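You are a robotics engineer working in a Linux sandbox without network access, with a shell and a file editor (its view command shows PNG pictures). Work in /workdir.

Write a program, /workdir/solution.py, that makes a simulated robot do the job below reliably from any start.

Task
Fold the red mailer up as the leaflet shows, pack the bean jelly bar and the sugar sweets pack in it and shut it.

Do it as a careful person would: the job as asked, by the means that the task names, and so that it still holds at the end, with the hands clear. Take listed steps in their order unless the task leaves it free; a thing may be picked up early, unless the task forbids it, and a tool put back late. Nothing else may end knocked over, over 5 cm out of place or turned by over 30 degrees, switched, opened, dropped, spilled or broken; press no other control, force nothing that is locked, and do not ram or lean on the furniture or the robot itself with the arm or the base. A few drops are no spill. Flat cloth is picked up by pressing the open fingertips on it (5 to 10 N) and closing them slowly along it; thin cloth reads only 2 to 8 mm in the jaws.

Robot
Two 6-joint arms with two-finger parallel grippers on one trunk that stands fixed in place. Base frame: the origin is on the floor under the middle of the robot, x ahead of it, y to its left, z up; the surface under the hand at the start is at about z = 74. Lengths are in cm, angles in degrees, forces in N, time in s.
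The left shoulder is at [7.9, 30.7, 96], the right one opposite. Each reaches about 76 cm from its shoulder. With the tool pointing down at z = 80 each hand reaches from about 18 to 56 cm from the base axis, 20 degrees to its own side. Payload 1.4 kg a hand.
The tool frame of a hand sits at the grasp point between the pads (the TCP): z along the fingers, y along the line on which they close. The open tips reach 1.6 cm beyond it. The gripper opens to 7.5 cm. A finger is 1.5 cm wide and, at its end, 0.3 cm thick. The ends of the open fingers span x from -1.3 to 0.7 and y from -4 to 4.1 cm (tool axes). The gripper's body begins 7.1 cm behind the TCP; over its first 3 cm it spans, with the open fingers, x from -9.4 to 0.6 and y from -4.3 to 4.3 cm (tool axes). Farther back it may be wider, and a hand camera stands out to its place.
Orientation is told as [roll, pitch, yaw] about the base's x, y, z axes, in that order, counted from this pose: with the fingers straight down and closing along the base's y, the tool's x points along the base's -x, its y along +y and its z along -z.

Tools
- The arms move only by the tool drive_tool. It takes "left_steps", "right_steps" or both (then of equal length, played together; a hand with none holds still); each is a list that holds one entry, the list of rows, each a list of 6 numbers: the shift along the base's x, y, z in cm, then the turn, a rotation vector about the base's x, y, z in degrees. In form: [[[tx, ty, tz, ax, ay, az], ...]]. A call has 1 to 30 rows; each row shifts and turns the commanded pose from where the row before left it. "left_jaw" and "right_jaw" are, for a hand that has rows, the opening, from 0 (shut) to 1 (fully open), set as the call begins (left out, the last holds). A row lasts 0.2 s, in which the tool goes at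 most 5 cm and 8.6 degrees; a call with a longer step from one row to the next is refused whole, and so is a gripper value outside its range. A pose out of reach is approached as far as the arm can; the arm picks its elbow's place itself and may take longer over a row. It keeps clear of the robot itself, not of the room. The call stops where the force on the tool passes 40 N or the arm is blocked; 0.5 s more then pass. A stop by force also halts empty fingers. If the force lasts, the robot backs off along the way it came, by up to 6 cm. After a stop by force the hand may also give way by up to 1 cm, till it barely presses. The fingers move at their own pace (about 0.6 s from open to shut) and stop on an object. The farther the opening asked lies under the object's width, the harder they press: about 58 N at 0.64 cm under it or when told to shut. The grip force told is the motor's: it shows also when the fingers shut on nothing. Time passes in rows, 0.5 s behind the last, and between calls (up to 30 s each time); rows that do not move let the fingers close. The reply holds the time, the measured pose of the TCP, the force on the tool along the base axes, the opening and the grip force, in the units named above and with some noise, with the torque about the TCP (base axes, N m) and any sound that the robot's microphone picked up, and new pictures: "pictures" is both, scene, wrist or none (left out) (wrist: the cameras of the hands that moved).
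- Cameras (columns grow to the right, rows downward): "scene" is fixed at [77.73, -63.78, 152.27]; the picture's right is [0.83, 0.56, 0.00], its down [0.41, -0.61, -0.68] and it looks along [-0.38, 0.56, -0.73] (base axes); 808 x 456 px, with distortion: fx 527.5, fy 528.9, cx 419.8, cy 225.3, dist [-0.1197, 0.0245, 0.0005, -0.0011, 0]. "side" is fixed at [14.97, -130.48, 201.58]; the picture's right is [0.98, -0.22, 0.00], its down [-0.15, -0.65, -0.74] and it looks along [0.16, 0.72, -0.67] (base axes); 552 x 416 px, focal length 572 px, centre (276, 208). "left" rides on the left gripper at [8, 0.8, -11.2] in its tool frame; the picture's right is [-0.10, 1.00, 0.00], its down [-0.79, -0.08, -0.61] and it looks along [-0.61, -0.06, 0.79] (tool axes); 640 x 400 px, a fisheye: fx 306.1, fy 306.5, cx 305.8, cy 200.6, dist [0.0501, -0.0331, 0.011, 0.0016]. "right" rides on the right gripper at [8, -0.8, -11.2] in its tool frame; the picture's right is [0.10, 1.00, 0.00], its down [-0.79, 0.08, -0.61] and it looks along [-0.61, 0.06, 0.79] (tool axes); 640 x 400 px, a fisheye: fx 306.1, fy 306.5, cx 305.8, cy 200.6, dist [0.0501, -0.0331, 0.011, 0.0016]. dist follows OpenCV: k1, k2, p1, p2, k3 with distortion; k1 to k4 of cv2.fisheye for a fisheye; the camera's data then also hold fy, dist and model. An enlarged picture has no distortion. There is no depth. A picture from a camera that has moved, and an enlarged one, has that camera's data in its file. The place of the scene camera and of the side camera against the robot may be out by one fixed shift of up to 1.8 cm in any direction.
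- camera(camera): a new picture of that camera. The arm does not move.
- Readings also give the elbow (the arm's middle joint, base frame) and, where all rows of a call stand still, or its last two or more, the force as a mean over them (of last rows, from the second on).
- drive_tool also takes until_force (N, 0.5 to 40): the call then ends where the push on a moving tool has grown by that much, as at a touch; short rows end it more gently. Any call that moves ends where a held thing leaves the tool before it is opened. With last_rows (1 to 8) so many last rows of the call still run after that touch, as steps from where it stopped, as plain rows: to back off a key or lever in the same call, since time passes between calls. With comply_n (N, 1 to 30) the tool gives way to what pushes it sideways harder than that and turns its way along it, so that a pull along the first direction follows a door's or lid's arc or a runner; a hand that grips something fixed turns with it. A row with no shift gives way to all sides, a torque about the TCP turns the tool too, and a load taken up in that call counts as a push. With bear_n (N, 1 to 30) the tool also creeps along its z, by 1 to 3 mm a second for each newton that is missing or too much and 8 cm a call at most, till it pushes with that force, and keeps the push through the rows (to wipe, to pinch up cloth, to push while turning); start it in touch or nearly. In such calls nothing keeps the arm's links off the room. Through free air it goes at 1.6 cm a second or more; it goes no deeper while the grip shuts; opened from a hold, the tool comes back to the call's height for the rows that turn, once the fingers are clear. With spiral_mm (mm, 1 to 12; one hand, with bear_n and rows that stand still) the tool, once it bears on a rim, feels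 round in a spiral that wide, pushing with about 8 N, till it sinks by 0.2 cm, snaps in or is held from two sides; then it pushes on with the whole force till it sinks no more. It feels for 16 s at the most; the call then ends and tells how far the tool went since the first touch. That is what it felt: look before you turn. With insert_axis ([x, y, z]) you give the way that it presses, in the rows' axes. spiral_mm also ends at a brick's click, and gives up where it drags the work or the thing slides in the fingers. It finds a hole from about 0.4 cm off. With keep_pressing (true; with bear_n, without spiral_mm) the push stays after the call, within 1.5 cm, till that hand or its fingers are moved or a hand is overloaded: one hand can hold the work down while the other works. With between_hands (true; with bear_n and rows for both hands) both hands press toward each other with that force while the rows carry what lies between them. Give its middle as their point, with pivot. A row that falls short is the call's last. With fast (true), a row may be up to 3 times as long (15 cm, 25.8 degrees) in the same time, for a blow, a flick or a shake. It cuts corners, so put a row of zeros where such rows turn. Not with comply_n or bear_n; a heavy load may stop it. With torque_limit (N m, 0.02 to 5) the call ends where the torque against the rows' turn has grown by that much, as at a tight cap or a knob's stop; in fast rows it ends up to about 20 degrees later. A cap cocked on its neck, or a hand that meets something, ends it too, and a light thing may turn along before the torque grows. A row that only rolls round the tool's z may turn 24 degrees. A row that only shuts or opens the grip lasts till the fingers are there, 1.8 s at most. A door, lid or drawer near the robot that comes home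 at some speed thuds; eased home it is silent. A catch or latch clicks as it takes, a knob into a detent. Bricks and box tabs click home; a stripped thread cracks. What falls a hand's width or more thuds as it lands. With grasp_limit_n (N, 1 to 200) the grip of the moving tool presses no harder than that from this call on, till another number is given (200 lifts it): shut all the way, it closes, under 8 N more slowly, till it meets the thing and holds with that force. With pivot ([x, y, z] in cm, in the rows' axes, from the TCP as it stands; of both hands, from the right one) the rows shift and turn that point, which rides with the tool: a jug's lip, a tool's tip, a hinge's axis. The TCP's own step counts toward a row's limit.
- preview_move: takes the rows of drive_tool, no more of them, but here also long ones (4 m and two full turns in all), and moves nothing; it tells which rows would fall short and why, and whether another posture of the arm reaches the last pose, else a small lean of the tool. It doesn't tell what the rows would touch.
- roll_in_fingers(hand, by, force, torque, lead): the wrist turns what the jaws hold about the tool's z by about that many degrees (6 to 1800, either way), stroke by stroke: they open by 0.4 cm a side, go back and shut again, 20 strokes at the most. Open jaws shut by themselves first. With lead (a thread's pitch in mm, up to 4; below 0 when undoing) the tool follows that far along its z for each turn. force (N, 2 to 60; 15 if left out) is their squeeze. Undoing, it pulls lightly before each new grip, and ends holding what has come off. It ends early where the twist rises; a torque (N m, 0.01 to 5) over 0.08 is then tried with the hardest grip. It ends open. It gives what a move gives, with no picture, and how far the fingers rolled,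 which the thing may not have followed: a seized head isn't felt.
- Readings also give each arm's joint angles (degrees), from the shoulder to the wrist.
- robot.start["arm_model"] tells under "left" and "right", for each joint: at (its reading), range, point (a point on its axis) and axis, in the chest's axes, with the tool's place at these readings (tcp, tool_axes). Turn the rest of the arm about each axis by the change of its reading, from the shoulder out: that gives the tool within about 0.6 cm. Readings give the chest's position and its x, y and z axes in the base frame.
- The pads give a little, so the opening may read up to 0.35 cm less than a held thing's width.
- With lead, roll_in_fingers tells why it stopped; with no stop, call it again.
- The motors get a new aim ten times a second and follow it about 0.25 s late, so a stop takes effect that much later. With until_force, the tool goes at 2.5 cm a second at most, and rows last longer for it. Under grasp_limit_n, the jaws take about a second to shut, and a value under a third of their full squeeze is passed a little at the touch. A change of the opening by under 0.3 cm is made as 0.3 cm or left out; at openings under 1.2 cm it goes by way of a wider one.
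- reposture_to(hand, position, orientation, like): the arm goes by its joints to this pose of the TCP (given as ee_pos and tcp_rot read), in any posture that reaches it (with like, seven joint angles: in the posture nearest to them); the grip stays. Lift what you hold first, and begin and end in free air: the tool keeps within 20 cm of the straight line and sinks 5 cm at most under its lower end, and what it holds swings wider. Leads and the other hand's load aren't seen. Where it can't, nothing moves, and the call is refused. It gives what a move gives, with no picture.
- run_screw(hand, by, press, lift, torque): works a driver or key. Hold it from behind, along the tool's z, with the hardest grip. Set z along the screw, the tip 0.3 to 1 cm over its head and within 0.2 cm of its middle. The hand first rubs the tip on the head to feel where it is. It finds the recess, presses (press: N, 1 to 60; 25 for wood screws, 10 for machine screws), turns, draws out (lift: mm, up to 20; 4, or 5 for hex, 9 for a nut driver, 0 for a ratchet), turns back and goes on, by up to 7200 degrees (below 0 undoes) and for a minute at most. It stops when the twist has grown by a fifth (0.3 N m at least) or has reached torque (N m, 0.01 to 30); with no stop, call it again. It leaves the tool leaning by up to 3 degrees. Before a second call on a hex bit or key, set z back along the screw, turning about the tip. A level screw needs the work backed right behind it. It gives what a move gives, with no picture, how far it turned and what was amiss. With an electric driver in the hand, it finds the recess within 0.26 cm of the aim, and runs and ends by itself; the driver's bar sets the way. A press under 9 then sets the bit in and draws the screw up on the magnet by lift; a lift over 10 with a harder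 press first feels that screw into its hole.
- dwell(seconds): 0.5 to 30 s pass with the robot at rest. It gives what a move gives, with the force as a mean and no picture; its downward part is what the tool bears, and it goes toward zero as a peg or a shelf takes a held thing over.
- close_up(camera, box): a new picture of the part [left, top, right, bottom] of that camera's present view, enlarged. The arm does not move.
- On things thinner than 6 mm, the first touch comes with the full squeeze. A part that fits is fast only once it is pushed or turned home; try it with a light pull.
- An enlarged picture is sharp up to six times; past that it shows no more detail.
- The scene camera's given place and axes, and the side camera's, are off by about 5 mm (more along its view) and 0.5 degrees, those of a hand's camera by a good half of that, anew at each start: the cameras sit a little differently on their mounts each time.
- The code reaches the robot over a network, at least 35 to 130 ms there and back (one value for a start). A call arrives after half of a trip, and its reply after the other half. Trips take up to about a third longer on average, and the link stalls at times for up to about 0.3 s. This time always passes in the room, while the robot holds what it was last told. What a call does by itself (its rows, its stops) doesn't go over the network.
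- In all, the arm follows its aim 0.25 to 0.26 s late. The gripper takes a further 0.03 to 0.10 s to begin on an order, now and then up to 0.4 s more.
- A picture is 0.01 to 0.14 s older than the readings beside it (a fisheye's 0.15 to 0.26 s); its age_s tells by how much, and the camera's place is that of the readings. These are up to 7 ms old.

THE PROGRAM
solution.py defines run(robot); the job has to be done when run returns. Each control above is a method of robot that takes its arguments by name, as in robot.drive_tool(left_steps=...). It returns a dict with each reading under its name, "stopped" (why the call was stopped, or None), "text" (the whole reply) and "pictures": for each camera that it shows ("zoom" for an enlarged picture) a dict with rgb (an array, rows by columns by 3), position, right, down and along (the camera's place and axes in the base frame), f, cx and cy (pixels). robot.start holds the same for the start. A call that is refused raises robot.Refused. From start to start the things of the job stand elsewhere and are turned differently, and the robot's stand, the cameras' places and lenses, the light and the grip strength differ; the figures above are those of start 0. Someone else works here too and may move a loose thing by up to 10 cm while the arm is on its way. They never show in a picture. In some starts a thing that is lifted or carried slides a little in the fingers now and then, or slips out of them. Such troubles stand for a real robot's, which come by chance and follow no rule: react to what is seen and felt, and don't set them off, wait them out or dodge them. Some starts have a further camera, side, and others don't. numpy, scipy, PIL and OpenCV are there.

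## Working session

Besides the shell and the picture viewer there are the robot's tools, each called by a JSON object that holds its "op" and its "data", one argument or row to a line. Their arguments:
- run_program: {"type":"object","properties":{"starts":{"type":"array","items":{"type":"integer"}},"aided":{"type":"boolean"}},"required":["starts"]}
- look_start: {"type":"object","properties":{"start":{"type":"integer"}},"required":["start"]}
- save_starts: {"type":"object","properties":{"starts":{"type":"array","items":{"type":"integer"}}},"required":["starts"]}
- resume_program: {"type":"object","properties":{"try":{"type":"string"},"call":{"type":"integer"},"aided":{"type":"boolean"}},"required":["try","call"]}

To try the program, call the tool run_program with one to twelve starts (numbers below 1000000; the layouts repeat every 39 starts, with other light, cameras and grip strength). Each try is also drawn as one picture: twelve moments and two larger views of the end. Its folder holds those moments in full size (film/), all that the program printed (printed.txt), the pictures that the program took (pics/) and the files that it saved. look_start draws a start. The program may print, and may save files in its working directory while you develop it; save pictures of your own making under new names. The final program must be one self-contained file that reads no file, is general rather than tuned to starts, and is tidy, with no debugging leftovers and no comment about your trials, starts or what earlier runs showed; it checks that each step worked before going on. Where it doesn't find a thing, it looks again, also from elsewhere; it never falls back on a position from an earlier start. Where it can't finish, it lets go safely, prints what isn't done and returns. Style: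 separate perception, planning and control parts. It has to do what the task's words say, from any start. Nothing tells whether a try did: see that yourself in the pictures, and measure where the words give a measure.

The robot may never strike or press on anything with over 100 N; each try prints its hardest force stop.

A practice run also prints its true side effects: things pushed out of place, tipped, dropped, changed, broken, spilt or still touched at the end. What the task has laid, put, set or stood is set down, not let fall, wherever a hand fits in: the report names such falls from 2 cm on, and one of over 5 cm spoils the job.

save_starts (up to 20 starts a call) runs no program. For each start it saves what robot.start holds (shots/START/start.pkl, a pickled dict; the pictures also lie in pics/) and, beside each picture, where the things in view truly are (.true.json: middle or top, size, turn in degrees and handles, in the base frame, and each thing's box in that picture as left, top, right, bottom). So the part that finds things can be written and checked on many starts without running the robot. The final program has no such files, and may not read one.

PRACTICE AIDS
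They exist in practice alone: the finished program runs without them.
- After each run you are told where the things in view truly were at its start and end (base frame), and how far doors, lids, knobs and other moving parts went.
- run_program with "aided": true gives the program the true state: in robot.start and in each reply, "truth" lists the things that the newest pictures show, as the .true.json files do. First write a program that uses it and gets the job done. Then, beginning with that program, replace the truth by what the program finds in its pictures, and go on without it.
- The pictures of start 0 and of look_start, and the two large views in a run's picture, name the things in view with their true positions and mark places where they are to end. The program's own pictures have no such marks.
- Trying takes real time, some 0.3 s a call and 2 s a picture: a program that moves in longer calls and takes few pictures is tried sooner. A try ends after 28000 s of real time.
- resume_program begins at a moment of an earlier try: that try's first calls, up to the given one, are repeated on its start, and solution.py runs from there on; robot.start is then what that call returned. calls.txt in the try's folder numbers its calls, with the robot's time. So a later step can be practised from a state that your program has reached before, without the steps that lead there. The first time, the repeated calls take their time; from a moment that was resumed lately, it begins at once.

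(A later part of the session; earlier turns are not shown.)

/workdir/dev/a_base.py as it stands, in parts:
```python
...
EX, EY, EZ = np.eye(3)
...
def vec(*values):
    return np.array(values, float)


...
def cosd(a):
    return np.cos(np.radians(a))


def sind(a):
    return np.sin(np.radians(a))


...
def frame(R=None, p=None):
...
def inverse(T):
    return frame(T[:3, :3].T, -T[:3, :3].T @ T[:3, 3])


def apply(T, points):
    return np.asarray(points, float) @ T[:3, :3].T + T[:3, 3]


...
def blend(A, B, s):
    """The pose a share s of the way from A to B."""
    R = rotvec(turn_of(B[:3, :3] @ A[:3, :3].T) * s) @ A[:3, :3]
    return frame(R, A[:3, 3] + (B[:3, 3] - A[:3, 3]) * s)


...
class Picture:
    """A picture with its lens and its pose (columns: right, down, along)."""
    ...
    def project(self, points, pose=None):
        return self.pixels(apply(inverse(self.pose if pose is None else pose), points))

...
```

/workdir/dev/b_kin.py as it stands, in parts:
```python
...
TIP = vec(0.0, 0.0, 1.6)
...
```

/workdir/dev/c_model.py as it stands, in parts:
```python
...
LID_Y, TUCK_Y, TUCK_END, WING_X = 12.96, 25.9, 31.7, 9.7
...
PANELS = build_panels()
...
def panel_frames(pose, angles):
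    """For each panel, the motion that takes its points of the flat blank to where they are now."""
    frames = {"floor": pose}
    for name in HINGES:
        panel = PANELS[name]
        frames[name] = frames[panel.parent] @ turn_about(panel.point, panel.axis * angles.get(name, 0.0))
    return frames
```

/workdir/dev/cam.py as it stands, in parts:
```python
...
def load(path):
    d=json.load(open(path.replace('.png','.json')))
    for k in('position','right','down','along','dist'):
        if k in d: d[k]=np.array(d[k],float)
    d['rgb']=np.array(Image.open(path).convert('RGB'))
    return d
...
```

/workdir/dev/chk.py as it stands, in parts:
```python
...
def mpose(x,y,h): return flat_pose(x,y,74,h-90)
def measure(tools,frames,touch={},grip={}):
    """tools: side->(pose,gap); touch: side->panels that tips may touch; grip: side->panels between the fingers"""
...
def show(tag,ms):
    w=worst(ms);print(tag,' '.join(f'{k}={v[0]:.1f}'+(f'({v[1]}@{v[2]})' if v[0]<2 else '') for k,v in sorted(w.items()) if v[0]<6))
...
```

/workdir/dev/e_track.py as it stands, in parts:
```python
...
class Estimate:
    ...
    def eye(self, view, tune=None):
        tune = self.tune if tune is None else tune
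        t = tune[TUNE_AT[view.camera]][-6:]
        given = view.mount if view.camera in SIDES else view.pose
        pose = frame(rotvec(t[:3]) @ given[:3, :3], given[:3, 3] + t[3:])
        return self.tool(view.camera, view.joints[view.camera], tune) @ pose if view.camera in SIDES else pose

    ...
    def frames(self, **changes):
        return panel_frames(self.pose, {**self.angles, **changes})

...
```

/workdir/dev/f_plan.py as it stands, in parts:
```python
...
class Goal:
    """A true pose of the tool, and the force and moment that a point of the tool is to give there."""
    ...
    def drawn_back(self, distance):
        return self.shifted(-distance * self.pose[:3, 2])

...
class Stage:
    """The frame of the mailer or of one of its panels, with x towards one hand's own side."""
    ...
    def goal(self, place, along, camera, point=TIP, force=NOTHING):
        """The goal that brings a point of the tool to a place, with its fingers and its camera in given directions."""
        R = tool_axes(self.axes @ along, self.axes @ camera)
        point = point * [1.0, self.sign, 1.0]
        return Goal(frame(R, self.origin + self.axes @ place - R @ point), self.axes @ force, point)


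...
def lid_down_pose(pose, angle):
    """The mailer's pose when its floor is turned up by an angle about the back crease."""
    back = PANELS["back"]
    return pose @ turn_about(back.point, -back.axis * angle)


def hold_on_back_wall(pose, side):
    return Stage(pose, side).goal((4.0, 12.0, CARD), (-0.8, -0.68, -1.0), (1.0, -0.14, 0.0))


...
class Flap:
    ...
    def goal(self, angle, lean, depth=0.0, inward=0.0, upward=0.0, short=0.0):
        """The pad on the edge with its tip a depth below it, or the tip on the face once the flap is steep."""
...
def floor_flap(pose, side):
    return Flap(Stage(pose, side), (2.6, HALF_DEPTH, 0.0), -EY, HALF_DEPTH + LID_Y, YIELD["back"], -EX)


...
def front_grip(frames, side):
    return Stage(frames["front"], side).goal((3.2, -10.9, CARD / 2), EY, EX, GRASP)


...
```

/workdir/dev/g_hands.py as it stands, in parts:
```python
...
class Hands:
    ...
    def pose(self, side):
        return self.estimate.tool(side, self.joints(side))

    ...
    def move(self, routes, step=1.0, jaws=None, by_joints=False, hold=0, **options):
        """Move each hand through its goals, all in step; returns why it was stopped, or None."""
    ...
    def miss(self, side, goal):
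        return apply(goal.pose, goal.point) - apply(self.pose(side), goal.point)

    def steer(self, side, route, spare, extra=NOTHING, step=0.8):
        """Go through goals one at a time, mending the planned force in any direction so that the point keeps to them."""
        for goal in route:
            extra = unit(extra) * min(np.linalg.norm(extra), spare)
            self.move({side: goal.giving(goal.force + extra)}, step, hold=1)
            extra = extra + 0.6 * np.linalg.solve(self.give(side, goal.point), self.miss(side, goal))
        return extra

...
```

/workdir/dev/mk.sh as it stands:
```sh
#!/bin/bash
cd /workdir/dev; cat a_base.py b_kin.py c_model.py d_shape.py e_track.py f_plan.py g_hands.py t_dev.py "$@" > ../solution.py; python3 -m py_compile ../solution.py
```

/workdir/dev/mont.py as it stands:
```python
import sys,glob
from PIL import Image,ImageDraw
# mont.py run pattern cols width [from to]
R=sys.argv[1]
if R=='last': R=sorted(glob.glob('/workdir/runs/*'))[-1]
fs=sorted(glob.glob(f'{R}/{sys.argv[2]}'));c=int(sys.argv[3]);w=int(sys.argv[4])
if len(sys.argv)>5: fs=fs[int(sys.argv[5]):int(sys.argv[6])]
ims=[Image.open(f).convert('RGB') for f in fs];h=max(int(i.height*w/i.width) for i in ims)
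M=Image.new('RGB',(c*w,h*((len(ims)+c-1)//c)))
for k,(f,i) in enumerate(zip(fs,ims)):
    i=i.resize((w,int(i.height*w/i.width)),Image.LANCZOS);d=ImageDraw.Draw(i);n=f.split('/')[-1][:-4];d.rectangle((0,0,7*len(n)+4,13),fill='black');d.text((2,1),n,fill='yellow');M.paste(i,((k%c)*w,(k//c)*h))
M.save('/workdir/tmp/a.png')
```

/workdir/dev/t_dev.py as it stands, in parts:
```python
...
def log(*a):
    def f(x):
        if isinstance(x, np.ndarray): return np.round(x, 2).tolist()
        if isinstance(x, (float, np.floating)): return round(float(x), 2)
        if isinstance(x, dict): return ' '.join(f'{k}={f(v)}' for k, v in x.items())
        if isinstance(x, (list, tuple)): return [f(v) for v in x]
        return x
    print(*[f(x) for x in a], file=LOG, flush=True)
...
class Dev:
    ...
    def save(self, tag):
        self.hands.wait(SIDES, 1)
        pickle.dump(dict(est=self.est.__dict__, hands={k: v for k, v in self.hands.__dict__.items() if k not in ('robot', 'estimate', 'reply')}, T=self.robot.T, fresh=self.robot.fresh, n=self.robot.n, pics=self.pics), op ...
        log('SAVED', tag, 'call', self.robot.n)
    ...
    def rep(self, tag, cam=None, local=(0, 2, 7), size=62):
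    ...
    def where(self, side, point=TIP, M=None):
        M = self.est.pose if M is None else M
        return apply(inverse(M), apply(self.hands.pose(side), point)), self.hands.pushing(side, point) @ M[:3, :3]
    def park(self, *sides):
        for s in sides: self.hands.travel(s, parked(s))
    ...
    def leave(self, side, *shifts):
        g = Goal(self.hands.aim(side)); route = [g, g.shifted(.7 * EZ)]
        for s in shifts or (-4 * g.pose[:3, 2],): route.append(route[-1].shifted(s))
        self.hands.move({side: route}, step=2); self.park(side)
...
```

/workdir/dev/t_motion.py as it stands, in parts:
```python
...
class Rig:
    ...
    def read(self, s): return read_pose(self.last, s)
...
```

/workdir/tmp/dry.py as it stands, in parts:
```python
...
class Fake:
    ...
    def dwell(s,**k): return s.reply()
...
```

```bash
cd /workdir; cat runs/068_start0/log.txt; python3 dev/mont.py last 'pics/*zoom.png' 5 340
```

```text
[609] pinch 39.9 61.5: [40.4, -1.9, 74.0, 31.0, 0.0] front=89.5 back=91.0 lid=41.9 tuck=60.0 front_earR=89.6 back_earR=89.6 outerR=89.6 rimR=91.4 innerR=87.9 wingR=103.2 front_earL=89.6 back_earL=89.6 outerL=89.6 rimL=88.1 innerL=91.2 wingL=90.6
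     [0.05, 0.09, 0.01] [-0.0, 0.23, -0.41] [0.08, 0.12, -0.1] [-2.1, -5.93, 15.47]
[611] pinch 50 75: [40.5, -1.8, 74.0, 30.8, 0.0] lid=50.6 tuck=74.1
     [0.18, -0.26, -0.34] [-0.0, 1.76, -1.75] [0.28, 0.28, -0.92] [-2.14, -6.65, 12.66]
[613] pinch 55 92: [40.5, -1.8, 74.0, 31.1, 0.0] lid=54.3 tuck=98.5
     [-0.01, -0.67, -0.45] [0.0, 4.21, -2.67] [0.19, -0.01, -1.47] [-2.03, -5.75, 10.79]
[615] pinch 58 107: [40.8, -1.8, 74.0, 33.2, 0.0] lid=57.9 tuck=115.2
     [-0.19, -0.88, -0.46] [-0.02, 6.62, -3.28] [-0.15, -0.7, -1.54] [-2.16, -4.97, 9.71]
[617] pinch 58 107: [40.8, -1.8, 74.0, 33.2, 0.0] lid=59.4
     [0.13, -0.62, -0.14] [-0.27, 6.61, -3.28] [-0.12, -1.43, -0.95] [-2.1, -5.02, 9.39]
[619] pinch 64 107: [40.8, -1.8, 74.0, 33.2, 0.0] lid=63.3
     [0.3, -0.65, -0.62] [-0.28, 6.85, -3.05] [0.13, -1.24, -2.11] [-2.27, -5.21, 8.58]
[621] pinch 70 104: [40.8, -1.8, 74.0, 33.2, 0.0] lid=69.1 tuck=110.7
     [0.21, -0.55, -0.67] [-0.27, 6.55, -2.75] [0.31, -0.49, -3.86] [-2.23, -5.58, 7.34]
SAVED in call 622
[624] roof: [40.3, -2.1, 74.0, 34.0, 0.0] lid=54.9 tuck=66.0
  [625] stopped in row 5 (right hand): the arm was blocked (hand on something outside); the commanded pose is now the measured one
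[627] roof 77: [40.3, -2.0, 74.0, 34.1, 0.0] lid=51.9
     [0.1, -2.13, -3.49] [-0.03, 3.18, -5.44] 2
[629] roof 84: [40.3, -2.1, 74.0, 34.2, 0.0] front=91.2 lid=55.5
     [-0.26, -2.14, -3.16] [-0.33, 4.45, -8.62] 2
[631] roof 90: [40.3, -2.1, 74.0, 34.2, 0.0] 
     [-0.23, -2.37, -3.93] [-0.19, 6.34, -11.46] 2
[633] roof 91: [40.3, -2.0, 74.0, 34.1, 0.0] 
     [-0.39, -2.18, -3.85] [-0.15, 7.07, -12.05] 2
[639] free (unseen ['tuck']): [39.7, -2.5, 74.0, 35.7, 0.0] lid=42.4
[645] end: [39.7, -2.5, 74.0, 35.7, 0.0] 
```

View /workdir/tmp/a.png

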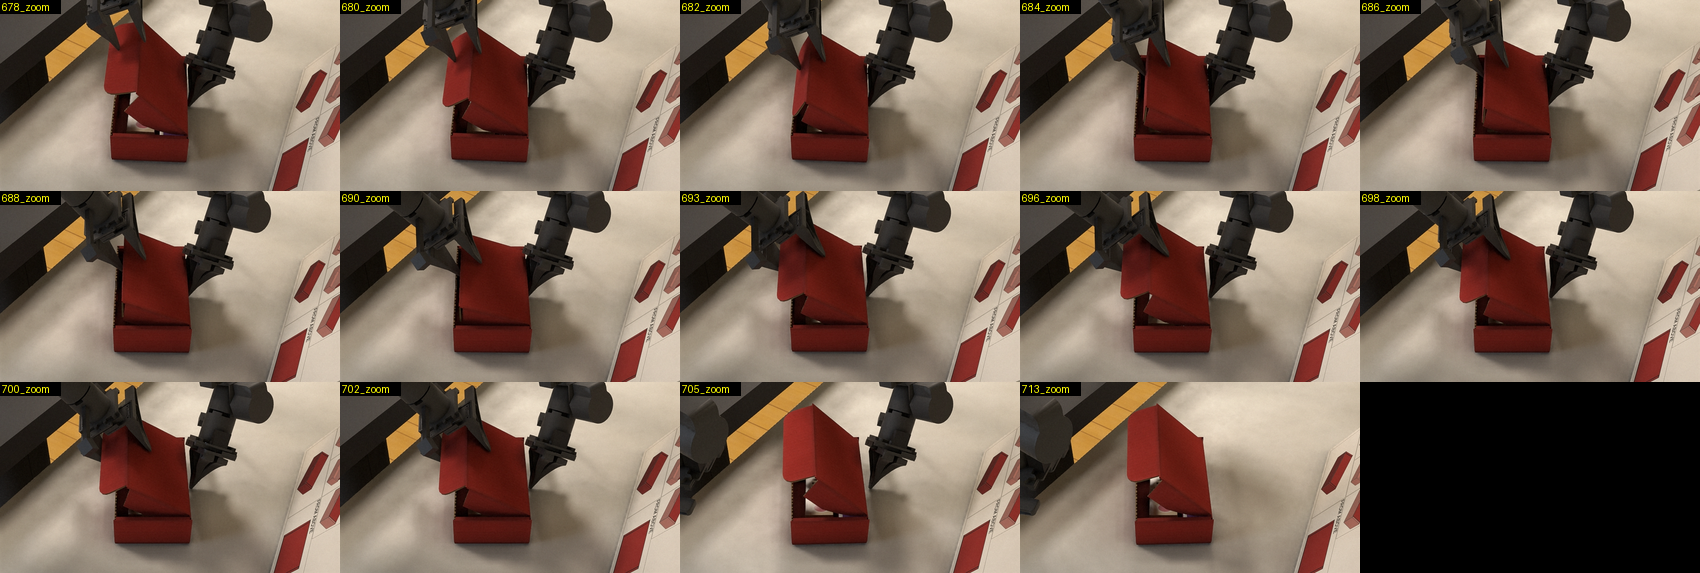

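```bash
cd /workdir; cat >> dev/x_steps.py <<'E'
def roof_goal(M, s, A, lid, force, x=-2, back=3.6, gap=4.7):
    F = panel_frames(np.eye(4), {**A, 'lid': lid})['lid']; lean = np.interp(lid, (70, 80, 90), (39, 16, 4))
    return Stage(M, s).goal(apply(F, (x, TUCK_Y - back, 0)), (-.08, sind(lean), -cosd(lean)), EX, TIP - EY * gap / 2, (0, 1.5 * (lid < 80), -force))
def home(d, s):
    h, est = d.hands, d.est; M = est.pose; A = dict(est.angles); d.watch = ('lid', 'tuck', 'front', 'back')
    P = TIP - EY * 4.7 / 2; up = apply(inverse(est.frames()['lid']), apply(h.pose(s), P)); log('upper tip', up); back = np.clip(TUCK_Y - up[1], 2.5, 4.2); e = np.zeros(3)
    for l, f in ((74, 7), (79, 7), (84, 8), (90, 8), (91, 11)):
        G = roof_goal(M, s, A, l, f, back=back); e = h.steer(s, [G], 4, e); d.rep(f'roof {l}'); log('    ', h.miss(s, G) @ M[:3, :3], e @ M[:3, :3], h.clicks, d.where(s, TIP + EY * 2.35)[0])
    d.save('pressed')
    h.move({s: [Goal(h.pose(s)), Goal(h.pose(s)).drawn_back(8)]}, step=1); d.park(s); d.rep('free')
E
cat > dev/x23.py <<'E'
def run(robot):
    d = Dev(robot, '/workdir/runs/068_start0/in.pkl'); h = d.hands; d.watch = ('lid', 'tuck')
    home(d, 'right')
    d.leave('left', d.est.pose[:3, :3] @ vec(-5, 4, 6)); d.robot.dwell(seconds=20); d.rep('end')
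E
dev/mk.sh x_steps.py x23.py; python3 tmp/dry.py 0 2>&1 | tail -30
```

```text
12 {'rcard': 0.7} ['move:1022', 'home:1536', 'run:1539']
15 {'lcard': -1.5} ['move:1022', 'leave:1252', 'run:1540']
calls 19 rows 70
```

{"op": "resume_program", "data": {
  "try": "068_start0",
  "call": 622,
  "aided": true
}}

```text
start 0: the program ran to its end; ended at 1197 s after 21 calls; force stops 0; side effects: none; picture: runs/069_start0/film.png
truly, at the start (base frame, cm): red mailer middle [33.7, -12.4, 74.1], turned -80.0 degrees; bean jelly bar middle [48.9, 19.3, 74.9], turned 72.0 degrees; red mailer inside top [34.1, -12.3, 74.3], turned -80.0 degrees; sugar sweets pack middle [55.3, -33.0, 74.9], turned 94.0 degrees; red mailer right inner wall middle [37.3, -33.0, 74.1], turned to 0.0 degrees (shut 90.0, open 0.0); red mailer right front ear middle [26.5, -27.4, 74.1], turned to -0.0 degrees (shut 90.0, open 0.0); red mailer right wall top middle [36.7, -29.6, 74.1], turned to 0.0 degrees (shut 90.0, open 0.0); red mailer right outer wall middle [36.1, -26.2, 74.1], turned to 0.0 degrees (shut 90.0, open 0.0); red mailer left inner wall middle [30.0, 8.2, 74.1], turned to 0.0 degrees (shut 90.0, open 0.0); red mailer left wall top middle [30.6, 4.8, 74.1], turned to 0.0 degrees (shut 90.0, open 0.0); red mailer right back ear middle [45.5, -24.0, 74.1], turned to 0.0 degrees (shut 90.0, open 0.0); red mailer left outer wall middle [31.2, 1.4, 74.1], turned to 0.0 degrees (shut 90.0, open 0.0); red mailer left back ear middle [40.9, 2.5, 74.1], turned to 0.0 degrees (shut 90.0, open 0.0); red mailer front wall middle [24.0, -14.1, 74.1], turned to 0.0 degrees (shut 90.0, open 0.0)
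truly, at the end (base frame, cm): red mailer middle [40.7, -1.9, 74.1], turned -56.0 degrees; red mailer left wall top middle [34.8, 6.8, 80.5], turned to 88.1 degrees (shut 90.0, open 0.0); red mailer right wall top middle [46.5, -10.6, 80.4], turned to 91.4 degrees (shut 90.0, open 0.0); red mailer left outer wall middle [34.6, 7.1, 77.3], turned to 89.6 degrees (shut 90.0, open 0.0); red mailer left inner wall middle [35.0, 6.5, 77.4], turned to 91.2 degrees (shut 90.0, open 0.0); red mailer left lid wing middle [35.3, 6.1, 77.9], turned to 90.6 degrees (shut 90.0, open 0.0); red mailer right outer wall middle [46.7, -10.9, 77.3], turned to 89.6 degrees (shut 90.0, open 0.0); red mailer front wall middle [35.1, -5.6, 77.3], turned to 89.2 degrees (shut 90.0, open 0.0); red mailer right lid wing middle [45.8, -9.5, 77.9], turned to 103.2 degrees (shut 90.0, open 0.0); red mailer left front ear middle [31.7, 4.8, 77.2], turned to 89.6 degrees (shut 90.0, open 0.0); red mailer right inner wall middle [46.3, -10.3, 77.3], turned to 87.9 degrees (shut 90.0, open 0.0); red mailer tuck flap middle [35.4, -5.4, 77.2], turned to 88.4 degrees (shut 90.0, open 0.0); red mailer lid middle [40.7, -1.9, 80.2], turned to 91.2 degrees (shut 90.0, open 0.0); red mailer back wall middle [46.1, 1.8, 77.3], turned to 90.9 degrees (shut 90.0, open 0.0)
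truly, parts that move: red mailer right inner wall turns from 90 (shut) to 0 (open) degrees: 0 at the start, 0 to 87.9 on the way, 87.9 at the end; red mailer right front ear turns from 90 (shut) to 0 (open) degrees: -0 at the start, -0 to 89.6 on the way, 89.6 at the end; red mailer right wall top turns from 90 (shut) to 0 (open) degrees: 0 at the start, 0 to 91.4 on the way, 91.4 at the end; red mailer right outer wall turns from 90 (shut) to 0 (open) degrees: 0 at the start, 0 to 89.6 on the way, 89.6 at the end; red mailer left inner wall turns from 90 (shut) to 0 (open) degrees: 0 at the start, 0 to 91.2 on the way, 91.2 at the end; red mailer left wall top turns from 90 (shut) to 0 (open) degrees: 0 at the start, 0 to 88.1 on the way, 88.1 at the end; red mailer right back ear turns from 90 (shut) to 0 (open) degrees: 0 at the start, 0 to 0 on the way, 0 at the end; red mailer left outer wall turns from 90 (shut) to 0 (open) degrees: 0 at the start, 0 to 89.6 on the way, 89.6 at the end
```

```bash
cd /workdir; cat runs/069_start0/log.txt; python3 dev/mont.py last 'pics/*zoom.png' 4 400
```

```text
upper tip [-2.25, 22.35, -0.64]
[624] roof 74: [40.9, -1.8, 74.0, 33.2, 0.0] front=88.8 back=91.2 lid=77.0 tuck=99.2 front_earR=89.6 back_earR=89.6 outerR=89.6 rimR=91.4 innerR=87.9 wingR=103.2 front_earL=89.6 back_earL=89.6 outerL=89.6 rimL=88.1 innerL=91.2 wingL=90.6
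     [0.2, 0.02, 0.08] [0.19, -0.11, 0.24] 2 [-2.18, -6.6, 6.58]
[626] roof 79: [40.8, -1.8, 74.0, 33.3, 0.0] lid=79.9 tuck=97.7
     [0.2, -0.17, 0.1] [0.34, -0.55, 0.9] 2 [-2.21, -6.94, 6.56]
[628] roof 84: [40.8, -1.8, 74.0, 33.5, 0.0] lid=90.8 tuck=88.8
     [0.02, 1.16, 1.04] [0.35, -0.44, 3.03] 2 [-2.0, -8.53, 5.62]
[630] roof 90: [40.8, -1.8, 74.0, 33.5, 0.0] 
     [0.04, 1.09, 0.0] [0.56, 0.47, 2.29] 2 [-2.05, -8.56, 6.22]
[632] roof 91: [40.8, -1.8, 74.0, 33.5, 0.0] 
     [0.05, 1.07, -0.13] [0.8, 1.46, 1.17] 2 [-2.06, -8.54, 6.19]
SAVED pressed call 633
[636] free: [40.8, -1.9, 74.0, 33.4, 0.0] 
[643] end: [40.7, -1.9, 74.0, 33.9, 0.0] 
```

View /workdir/tmp/a.png

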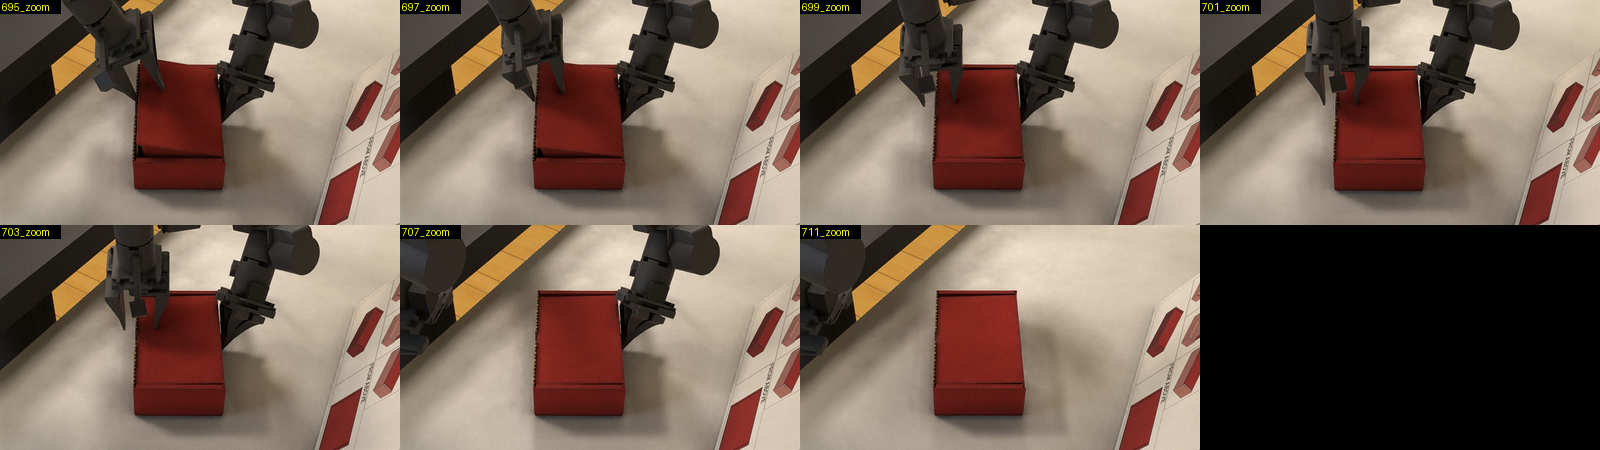

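```bash
cd /workdir; cat dev/lib.py dev/t_flat.py; ls shots/3 shots/3/pics; python3 - <<'E'
import json
d=json.load(open('/workdir/shots/3/pics/000_scene.true.json'))
for t in d['things'][:5]: print(t)
E
```

```text
import glob,json,pickle,sys,time
sys.path.insert(0,'/workdir/dev')
from PIL import Image
import os
for _f in ['a_base','b_kin','c_model','d_shape','e_track']: exec(compile(open(f'/workdir/dev/{_f}.py').read(),_f,'exec'))
np.set_printoptions(suppress=True,linewidth=200,precision=2)
def truth_of(s):
    T={}
    for f in glob.glob(f'/workdir/shots/{s}/pics/*.true.json'):
        for t in json.load(open(f))['things']: T[t['name']]=t
    return T
def draw(view,est,scale=1.5,marks=True):
    im=cv2.resize(view.rgb,None,fx=scale,fy=scale,interpolation=cv2.INTER_CUBIC)
    e=Edges(view,est.eye(view),est.frames(),est.screening_balls(view));o=e.search(np.full(len(e.points),3.0))
    for u,d in zip(e.pixels,o):
        cv2.circle(im,tuple(np.round(((u+.5)*scale-.5)*16).astype(int)),20,(0,255,0) if abs(d)<1.3 else (0,120,255),-1,cv2.LINE_AA,4)
    return im
def sheet(ims,cols,w=None,name='/workdir/tmp/a.png'):
    w=w or ims[0].shape[1]; ims=[cv2.resize(i,(w,int(i.shape[0]*w/i.shape[1])),interpolation=cv2.INTER_AREA) for i in ims];h=max(i.shape[0] for i in ims)
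    M=np.zeros((h*((len(ims)+cols-1)//cols),w*cols,3),np.uint8)
    for k,i in enumerate(ims): M[(k//cols)*h:(k//cols)*h+i.shape[0],(k%cols)*w:(k%cols+1)*w]=i
    Image.fromarray(M).save(name)
# dev-only: quick fit of a camera against the known (aided) mailer state
def redness(rgb):
    f = cv2.GaussianBlur(rgb.astype(np.float32), (0, 0), 0.7)
    return (f[..., 0] - f[..., 1]) / (f[..., 0] + f[..., 1] + 12.0)

def sample(img, uv):
    sh = uv.shape[:-1]
    uv = uv.reshape(-1, uv.shape[-2], 2).astype(np.float32) if uv.ndim > 2 else uv[None].astype(np.float32)
    return cv2.remap(img, uv[..., 0], uv[..., 1], cv2.INTER_LINEAR, borderMode=cv2.BORDER_REPLICATE).reshape(sh + img.shape[2:])

def edge_samples(step=0.7):
    out = []
    for n, p in PANELS.items():
        for a, b in zip(p.outline, np.roll(p.outline, -1, 0)):
            L = np.linalg.norm(b - a); k = max(1, int(round(L / step))); t = (b - a) / L
            for i in range(k):
                q = a + (b - a) * (i + .5) / k; nn = vec(t[1], -t[0])
                o = q + 0.6 * nn
                if any(cv2.pointPolygonTest(pp.outline.astype(np.float32), (float(o[0]), float(o[1])), False) >= 0 for pp in PANELS.values()): continue
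                out.append((n, q, nn))
    return out
ES = edge_samples()

def fit_camera(pic, pose, angles={}):
    """Corrected camera pose, given the true mailer pose."""
    F = panel_frames(pose, angles)
    P = np.array([apply(F[n], [q[0], q[1], CARD * 0.6]) for n, q, _ in ES])
    Q = np.array([apply(F[n], [q[0] + 0.1 * nn[0], q[1] + 0.1 * nn[1], CARD * 0.6]) for n, q, nn in ES])
    red = redness(pic.rgb); lum = pic.rgb.astype(np.float32).mean(2)
    x = np.zeros(6); sig = vec(4, 4, 4, 1.0, 1.0, 1.0)
    def cam(x): return pic.pose @ frame(rotvec(x[:3]), x[3:])
    for reach in (45, 35, 25, 18, 12, 8, 5, 4, 3, 3):
        u = pic.project(P, cam(x)); n = pic.project(Q, cam(x)) - u; n /= np.linalg.norm(n, axis=1)[:, None]
        s = np.arange(-reach - 3, reach + 3.01, 0.5)
        uv = u[:, None] + s[None, :, None] * n[:, None]
        r = sample(red, uv); l = sample(lum, uv)
        g = (r[:, :-12] - r[:, 12:]) * (r[:, :-12] > 0.3) * (r[:, 12:] < 0.25) * (l[:, 12:] > 0.9 * l[:, :-12])
        fine = r[:, 5:-7] - r[:, 7:-5]
        sc = fine * (g > 0.2) * np.exp(-0.5 * (s[6:-6] / reach) ** 2)
        k = sc.argmax(1); d = s[6:-6][k]
        ok = (sc.max(1) > 0.02) & (u > 4).all(1) & (u < [pic.width - 5, pic.height - 5]).all(1)
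        J = np.stack([((pic.project(P, cam(x + 1e-3 * e)) - u) * n).sum(1) / 1e-3 for e in np.eye(6)], 1)
        dx = np.zeros(6)
        for it in range(8):
            e = d - J @ dx
            w = ok / (1 + (e / max(0.8, reach / 4)) ** 2) ** 2 / max(1.0, reach / 3) ** 2
            dx = np.linalg.solve(J.T @ (J * w[:, None]) + np.diag(1 / sig ** 2), J.T @ (w * d) - x / sig ** 2)
        x = x + dx
    good = ok & (np.abs(d - J @ dx) < 1.5)
    return cam(x), int(good.sum()), float(np.sqrt(np.mean((d - J @ dx)[good] ** 2))) if good.any() else 9

def draw(pic, pose, angles, cam=None, scale=2):
    im = cv2.resize(pic.rgb, None, fx=scale, fy=scale, interpolation=cv2.INTER_CUBIC)
    F = panel_frames(pose, angles)
    for n, p in PANELS.items():
        pts = np.concatenate([np.linspace(a, b, 8) for a, b in zip(p.outline, np.roll(p.outline, -1, 0))])
        u = pic.project(apply(F[n], np.column_stack([pts, np.full(len(pts), CARD / 2)])), cam)
        cv2.polylines(im, [np.round(((u + .5) * scale - .5) * 16).astype(np.int32)], True, (0, 255, 255), 1, cv2.LINE_AA, 4)
    return im
shots/3:
pics
start.pkl

shots/3/pics:
000_left.json
000_left.png
000_left.true.json
000_right.json
000_right.png
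000_right.true.json
000_scene.json
000_scene.png
000_scene.true.json
000_side.json
000_side.png
000_side.true.json
{'name': 'red mailer', 'centre': [41.5, 0.1, 74.1], 'size': [21.6, 13.3, 0.3], 'yaw': -118.0, 'tilt': 0, 'foot_top_z': [74.0, 74.3], 'box': [374, 214, 514, 322]}
{'name': 'bean jelly bar', 'centre': [59.3, 24.3, 74.9], 'size': [14.0, 4.5, 1.9], 'yaw': 141.0, 'tilt': 0, 'foot_top_z': [74.0, 75.9], 'box': [261, 287, 312, 372]}
{'name': 'red mailer inside', 'top': [41.8, 0.0, 74.3], 'size': [17.2, 10.6], 'yaw': -118.0}
{'name': 'sugar sweets pack', 'centre': [44.5, -32.8, 74.9], 'size': [11.0, 5.2, 1.8], 'yaw': -173.0, 'tilt': 0, 'foot_top_z': [74.0, 75.8], 'box': [470, 125, 527, 160]}
{'name': 'red mailer right inner wall', 'centre': [31.7, -18.4, 74.1], 'handles': [[30.6, -20.4, 74.1]], 'moves': 'turns', 'axis': [-0.89, 0.47, 0.0], 'pivot': [33.2, -15.6, 74.1], 'now': 0.0, 'shut_open': [90.0, 0.0], 'box': [497, 186, 563, 242]}
```

```bash
cd /workdir; cat > tmp/top.py <<'E'
exec(open('/workdir/dev/lib.py').read())
import pickle,sys
from PIL import Image,ImageDraw
a,b=int(sys.argv[1]),int(sys.argv[2]);k=2.4
xs=np.arange(95,0,-1/k);ys=np.arange(80,-80,-1/k);P=np.stack([*np.meshgrid(xs,ys,indexing='ij'),np.full((len(xs),len(ys)),74.)],-1)
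W,H=len(ys),len(xs);M=Image.new('RGB',(W*5,H*((b-a+4)//5)))
for n in range(a,b):
    S=pickle.load(open(f'/workdir/shots/{n}/start.pkl','rb'));p=Picture(S['pictures']['scene']);u=p.project(P).astype(np.float32)
    im=Image.fromarray(cv2.remap(p.rgb,u[...,0],u[...,1],cv2.INTER_LINEAR));d=ImageDraw.Draw(im)
    for x in (29.5,63.5): d.line((0,(95-x)*k,W,(95-x)*k),fill='cyan')
    for y in (-50,50): d.line(((80-y)*k,0,(80-y)*k,H),fill='cyan')
    d.text((3,3),str(n)+('s' if 'side' in S['pictures'] else ''),fill='yellow');M.paste(im,((n-a)%5*W,(n-a)//5*H))
M.save('/workdir/tmp/a.png')
E
python3 tmp/top.py 0 20; cp tmp/a.png tmp/b.png; python3 tmp/top.py 20 39
```

```text
(no output)
```

View /workdir/tmp/b.png

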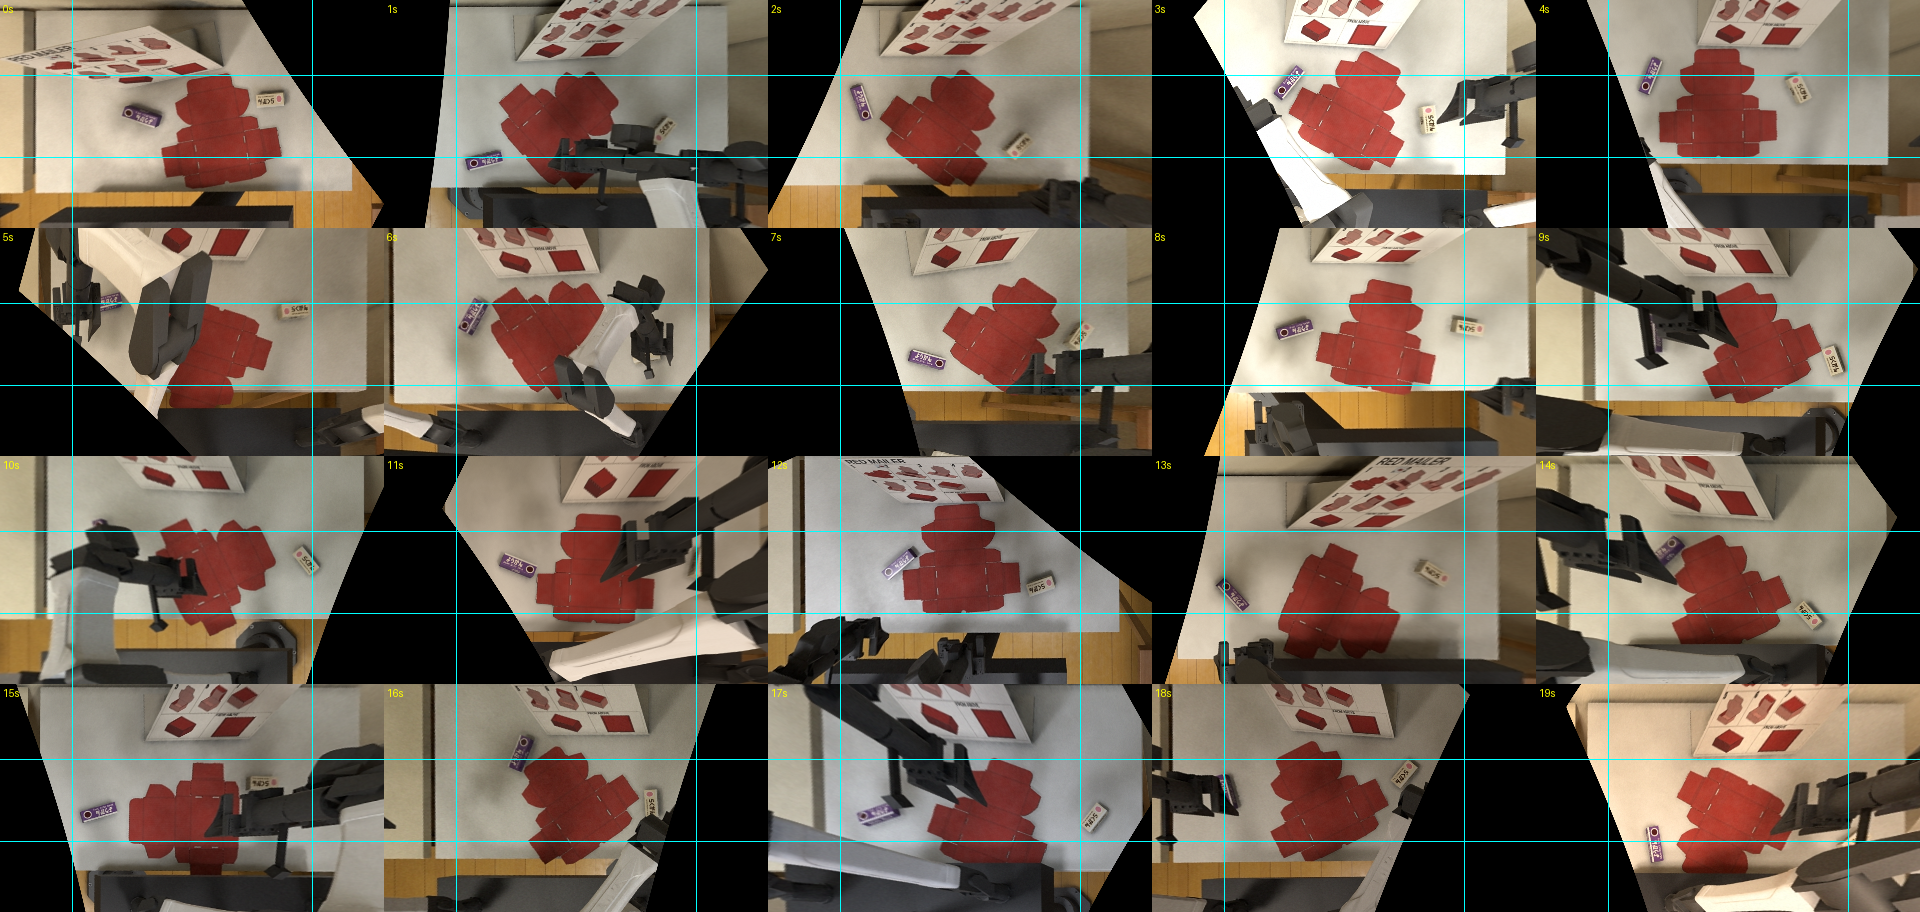

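View /workdir/tmp/a.png

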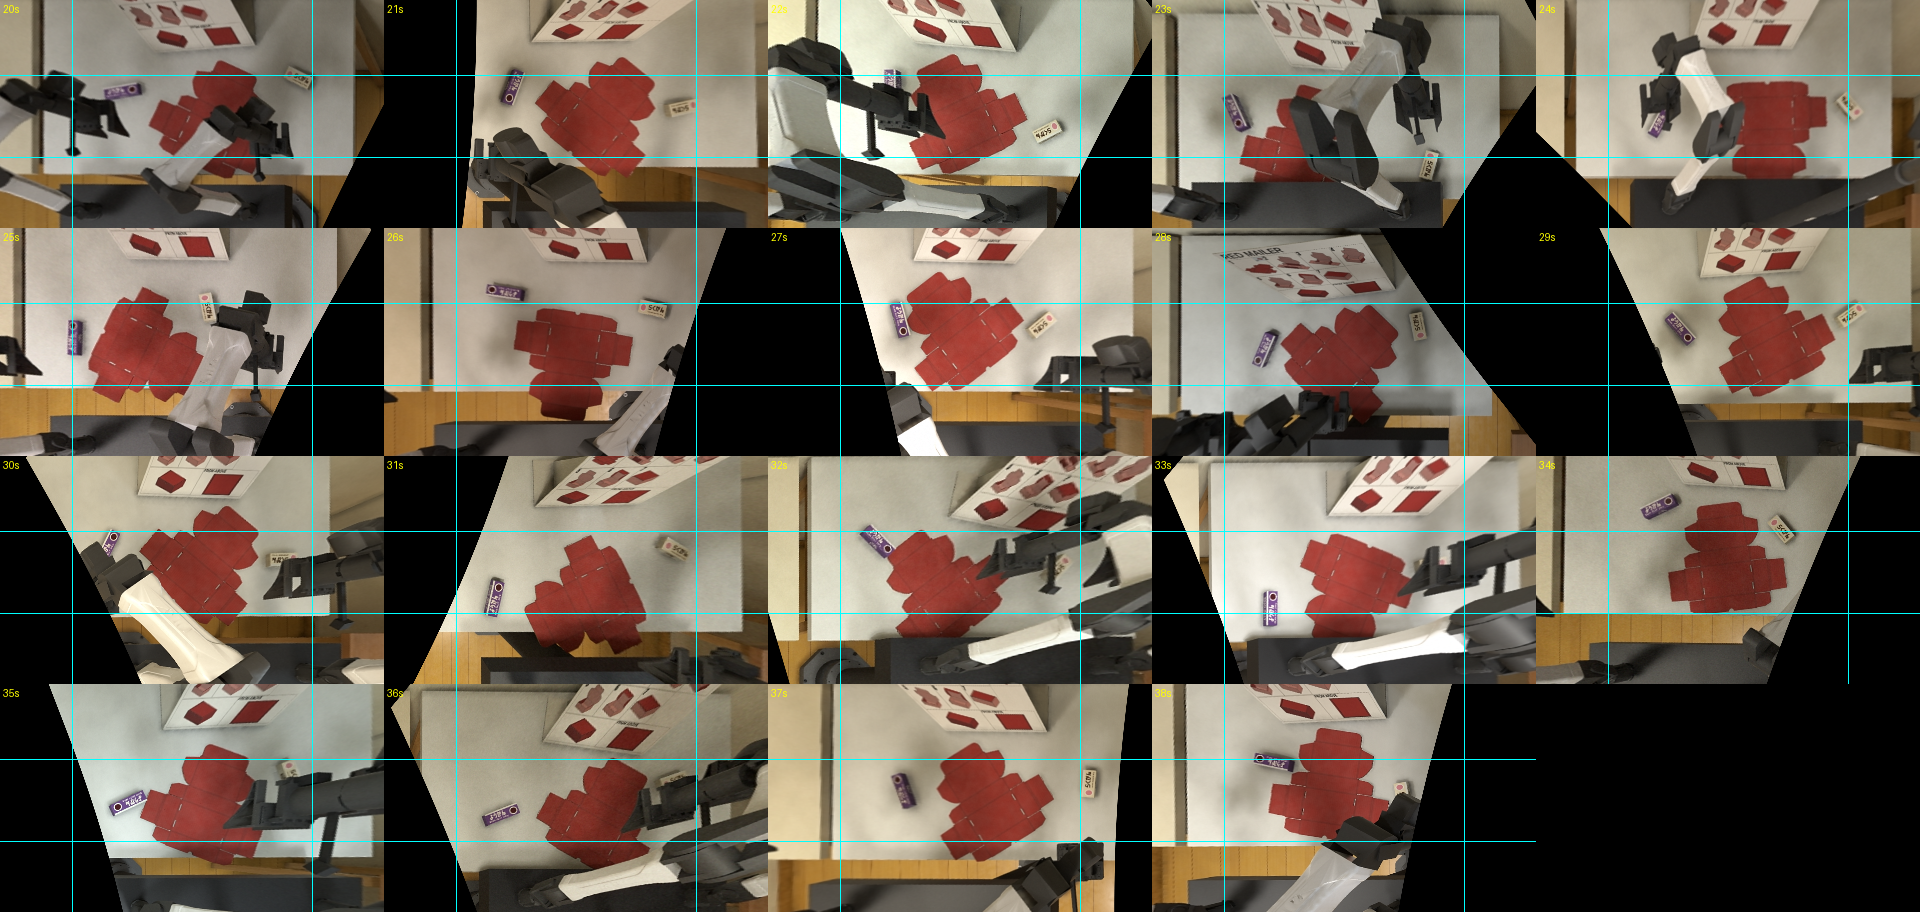

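```bash
cd /workdir; cat > tmp/p23.py <<'E'
exec(open('/workdir/dev/chk.py').read())
FLAT=np.vstack([np.c_[p.outline,np.zeros(len(p.outline))] for p in PANELS.values()])
def back(M):
    flap=floor_flap(M,'right');H=hold_on_back_wall(M,'left').pose;ms=[]
    for a,g in ((0,flap.goal(0,8)),(36,flap.goal(36,8)),(10,flap.goal(10,15,1.8,short=3)),(50,flap.goal(50,32,1.8)),(90,flap.goal(90,45,1.8)),(120,flap.goal(120,42,1.8)),(150,flap.goal(150,42,1.8))):
        F=panel_frames(lid_down_pose(M,a),{'back':a});t={'right':(g.pose,7.5)}
        if a<=120: t['left']=(H,0)
        ms.append(measure(t,F,touch={'left':('back','lid')},grip={'right':('front',)}))
    return ms
def front(M,N,K):
    s='right';M2=frame(None,vec(-2,0,0))@M;ms=[]
    def m(P,fl,fr,back): 
        F=panel_frames(lid_down_pose(P,fl),{'front':fr,'back':back});ms.append(measure({s:(front_grip(F,s).pose,.3)},F,grip={s:('front',)}))
    m(M,84,0,84)
    for a in (66,52): m(M2,a,0,80)
    for u in (.25,.5,.75,1): m(M2,52*(1-u),80*u+10,70)
    for u in (.33,.66,1): m(blend(M2,N,u),0,90,65)
    for a in (120,143): m(N,0,a,65)
    m(K,0,90,65);return ms
for c in ((35,-11,35),(41.5,-11,35),(37.5,-11,55),(37.5,-15,55),(37.5,-7,55),(38,-11,60),(38,-16,60),(37.5,-20,55)):
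    M=mpose(*c);print(c,'max x',apply(M,FLAT)[:,0].max().round(1),'min y',apply(M,FLAT)[:,1].min().round(1),'lift x',apply(M,(2.6,-14.2,0))[0].round(1));show('  back',back(M));show('  front',front(M,mpose(36,0,-55),mpose(39,0,0)))
E
python3 tmp/p23.py
```

```text
(35, -11, 35) max x 65.4 min y -34.1 lift x 24.9
  back hands=2.4 lcard=0.8(floor:26@5) lslack=5.6 ltable=3.7 rcard=2.5 rslack=2.5 rtable=6.0 rtrunk=2.7
  front rcard=-2.1(lid:41@11) rslack=2.2 rtable=3.7 rtrunk=3.8
(41.5, -11, 35) max x 71.9 min y -34.1 lift x 31.4
  back hands=2.4 lcard=0.8(floor:26@5) lslack=2.3 ltable=3.7 rcard=2.5 rslack=2.2 rtable=6.0
  front rcard=-2.1(lid:41@11) rslack=2.8 rtable=3.7 rtrunk=5.2
(37.5, -11, 55) max x 63.3 min y -29.7 lift x 31.5
  back hands=2.4 lcard=0.8(floor:26@5) ltable=3.7 rcard=2.5 rslack=3.7 rtable=6.0 rtrunk=5.9
  front rcard=-2.1(lid:41@11) rslack=0.0(@4) rtable=3.7 rtrunk=5.2
(37.5, -15, 55) max x 63.3 min y -33.7 lift x 31.5
  back hands=2.4 lcard=0.8(floor:26@5) ltable=3.7 rcard=2.5 rslack=4.8 rtable=6.0 rtrunk=5.9
  front rcard=-2.1(lid:41@11) rslack=-1.2(@2) rtable=3.7 rtrunk=5.2
(37.5, -7, 55) max x 63.3 min y -25.7 lift x 31.5
  back hands=2.4 lcard=0.8(floor:26@5) ltable=3.7 rcard=2.5 rslack=2.5 rtable=6.0 rtrunk=5.9
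  front rcard=-2.1(lid:41@11) rslack=0.9(@4) rtable=3.7 rtrunk=5.2
(38, -11, 60) max x 62.8 min y -29.0 lift x 33.2
  back hands=2.4 lcard=0.8(floor:26@5) ltable=3.7 rcard=2.5 rslack=3.4 rtable=6.0
  front rcard=-2.1(lid:41@11) rslack=-0.9(@2) rtable=3.7 rtrunk=5.2
(38, -16, 60) max x 62.8 min y -34.0 lift x 33.2
  back hands=2.4 lcard=0.8(floor:26@5) ltable=3.7 rcard=2.5 rslack=4.7 rtable=6.0
  front rcard=-2.1(lid:41@11) rslack=-2.5(@2) rtable=3.7 rtrunk=5.2
(37.5, -20, 55) max x 63.3 min y -38.7 lift x 31.5
  back hands=2.4 lcard=0.8(floor:26@5) ltable=3.7 rcard=2.5 rslack=5.0 rtable=6.0 rtrunk=5.9
  front rcard=-2.1(lid:41@11) rslack=-3.0(@2) rtable=3.7 rtrunk=5.2
```

```bash
cd /workdir; for r in 036 037 038 048 055 058 061 063; do echo "=== $r"; sed -n '/^def run(robot)/,$p' runs/${r}_start0/solution.py | cut -c1-260 | head -24; done
```

```text
=== 036
def run(robot):
    d = Dev(robot, '/workdir/runs/019_start0/flat.pkl'); back_fold(d); front_fold(d)
    d.press('right', hold_on_floor(d.est.pose, 'right')); ears(d, 'left'); d.park('left'); d.leave('right')
    d.press('left', hold_on_floor(d.est.pose, 'left')); ears(d, 'right'); d.save('ears')
    draw_up(d, 'right', 'front'); side_up(d, 'right'); d.park('right'); d.leave('left'); d.save('side')
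    draw_up(d, 'left', 'back', True); d.save('upright'); roll(d, 'right')
=== 037
def run(robot):
    d = Dev(robot, '/workdir/runs/036_start0/up.pkl'); front_fold(d)
    d.press('right', hold_on_floor(d.est.pose, 'right')); ears(d, 'left'); d.park('left'); d.leave('right')
    d.press('left', hold_on_floor(d.est.pose, 'left')); ears(d, 'right'); d.save('ears')
    draw_up(d, 'right', 'front'); side_up(d, 'right'); d.park('right'); d.leave('left'); d.save('side')
    draw_up(d, 'left', 'back', True); d.save('upright'); roll(d, 'right')
=== 038
def run(robot):
    d = Dev(robot, '/workdir/runs/037_start0/ears.pkl')
    side_up(d, 'right'); nudge(d, 'right', 'front'); nudge(d, 'right', 'back'); d.save('upright'); roll(d, 'right')
=== 048
def run(robot):
    d = Dev(robot, '/workdir/runs/038_start0/upright.pkl')
    g = Goal(d.hands.aim('left')); d.hands.move({'left': [g, g.shifted(.7 * EZ), g.shifted(.7 * EZ).drawn_back(9)]}, step=2)
    clamp(d, 'left'); d.save('clamped'); roll(d, 'right')
=== 055
def run(robot):
    d = Dev(robot, '/workdir/runs/048_start0/clamped.pkl'); h = d.hands
    roll(d, 'right')
    if not seat(d, 'right'): return
    rim_press(d, 'right'); hold_wall(d, 'right')
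    g = Goal(h.aim('left')); h.move({'left': g}); h.grip('left', 3.5); h.move({'left': [g.shifted(.7 * EZ), g.shifted(.7 * EZ).drawn_back(9)]}, step=2); d.watch = ('front', 'back'); d.rep('released'); d.save('first')
    if not side_up(d, 'left'): return
    d.save('upL'); roll(d, 'left'); d.save('closedL')
    if not seat(d, 'left'): return
    rim_press(d, 'left'); d.save('second')
=== 058
def run(robot):
    d = Dev(robot, '/workdir/runs/055_start0/first.pkl'); h = d.hands; M = d.est.pose; s = 'right'
    h.move({s: straddle(M, s, 2.5, .9)}); h.grip(s, 3); h.move({s: straddle(M, s, 9, .9)}, step=2); d.press(s, hold_on_floor(M, s)); d.rep('held'); d.save('held')
    if not side_up(d, 'left'): return
    d.save('upL'); roll(d, 'left'); d.save('closedL')
    if not seat(d, 'left'): return
    rim_press(d, 'left'); d.save('second')
=== 061
def run(robot):
    d = Dev(robot, '/workdir/runs/058_start0/held.pkl'); h = d.hands; d.cam = 'side'
    if not side_up(d, 'left'): return
    d.save('upL'); roll(d, 'left'); d.save('closedL')
    if not seat(d, 'left'): return
    rim_press(d, 'left'); d.save('second')
=== 063
def run(robot):
    d = Dev(robot, '/workdir/runs/062_start0/tray.pkl'); h = d.hands; d.watch = ('front', 'back')
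    pack(d, 'bean jelly bar', 'left', 3.5, 22); pack(d, 'sugar sweets pack', 'right', -1.4, 4); d.save('packed')
    d.watch = ('lid', 'tuck'); d.rep('lid')
    hold_tuck(d, 'left'); d.rep('hold'); wing(d, 'right'); let_go(d, 'left'); d.rep('one'); d.save('wingR')
```

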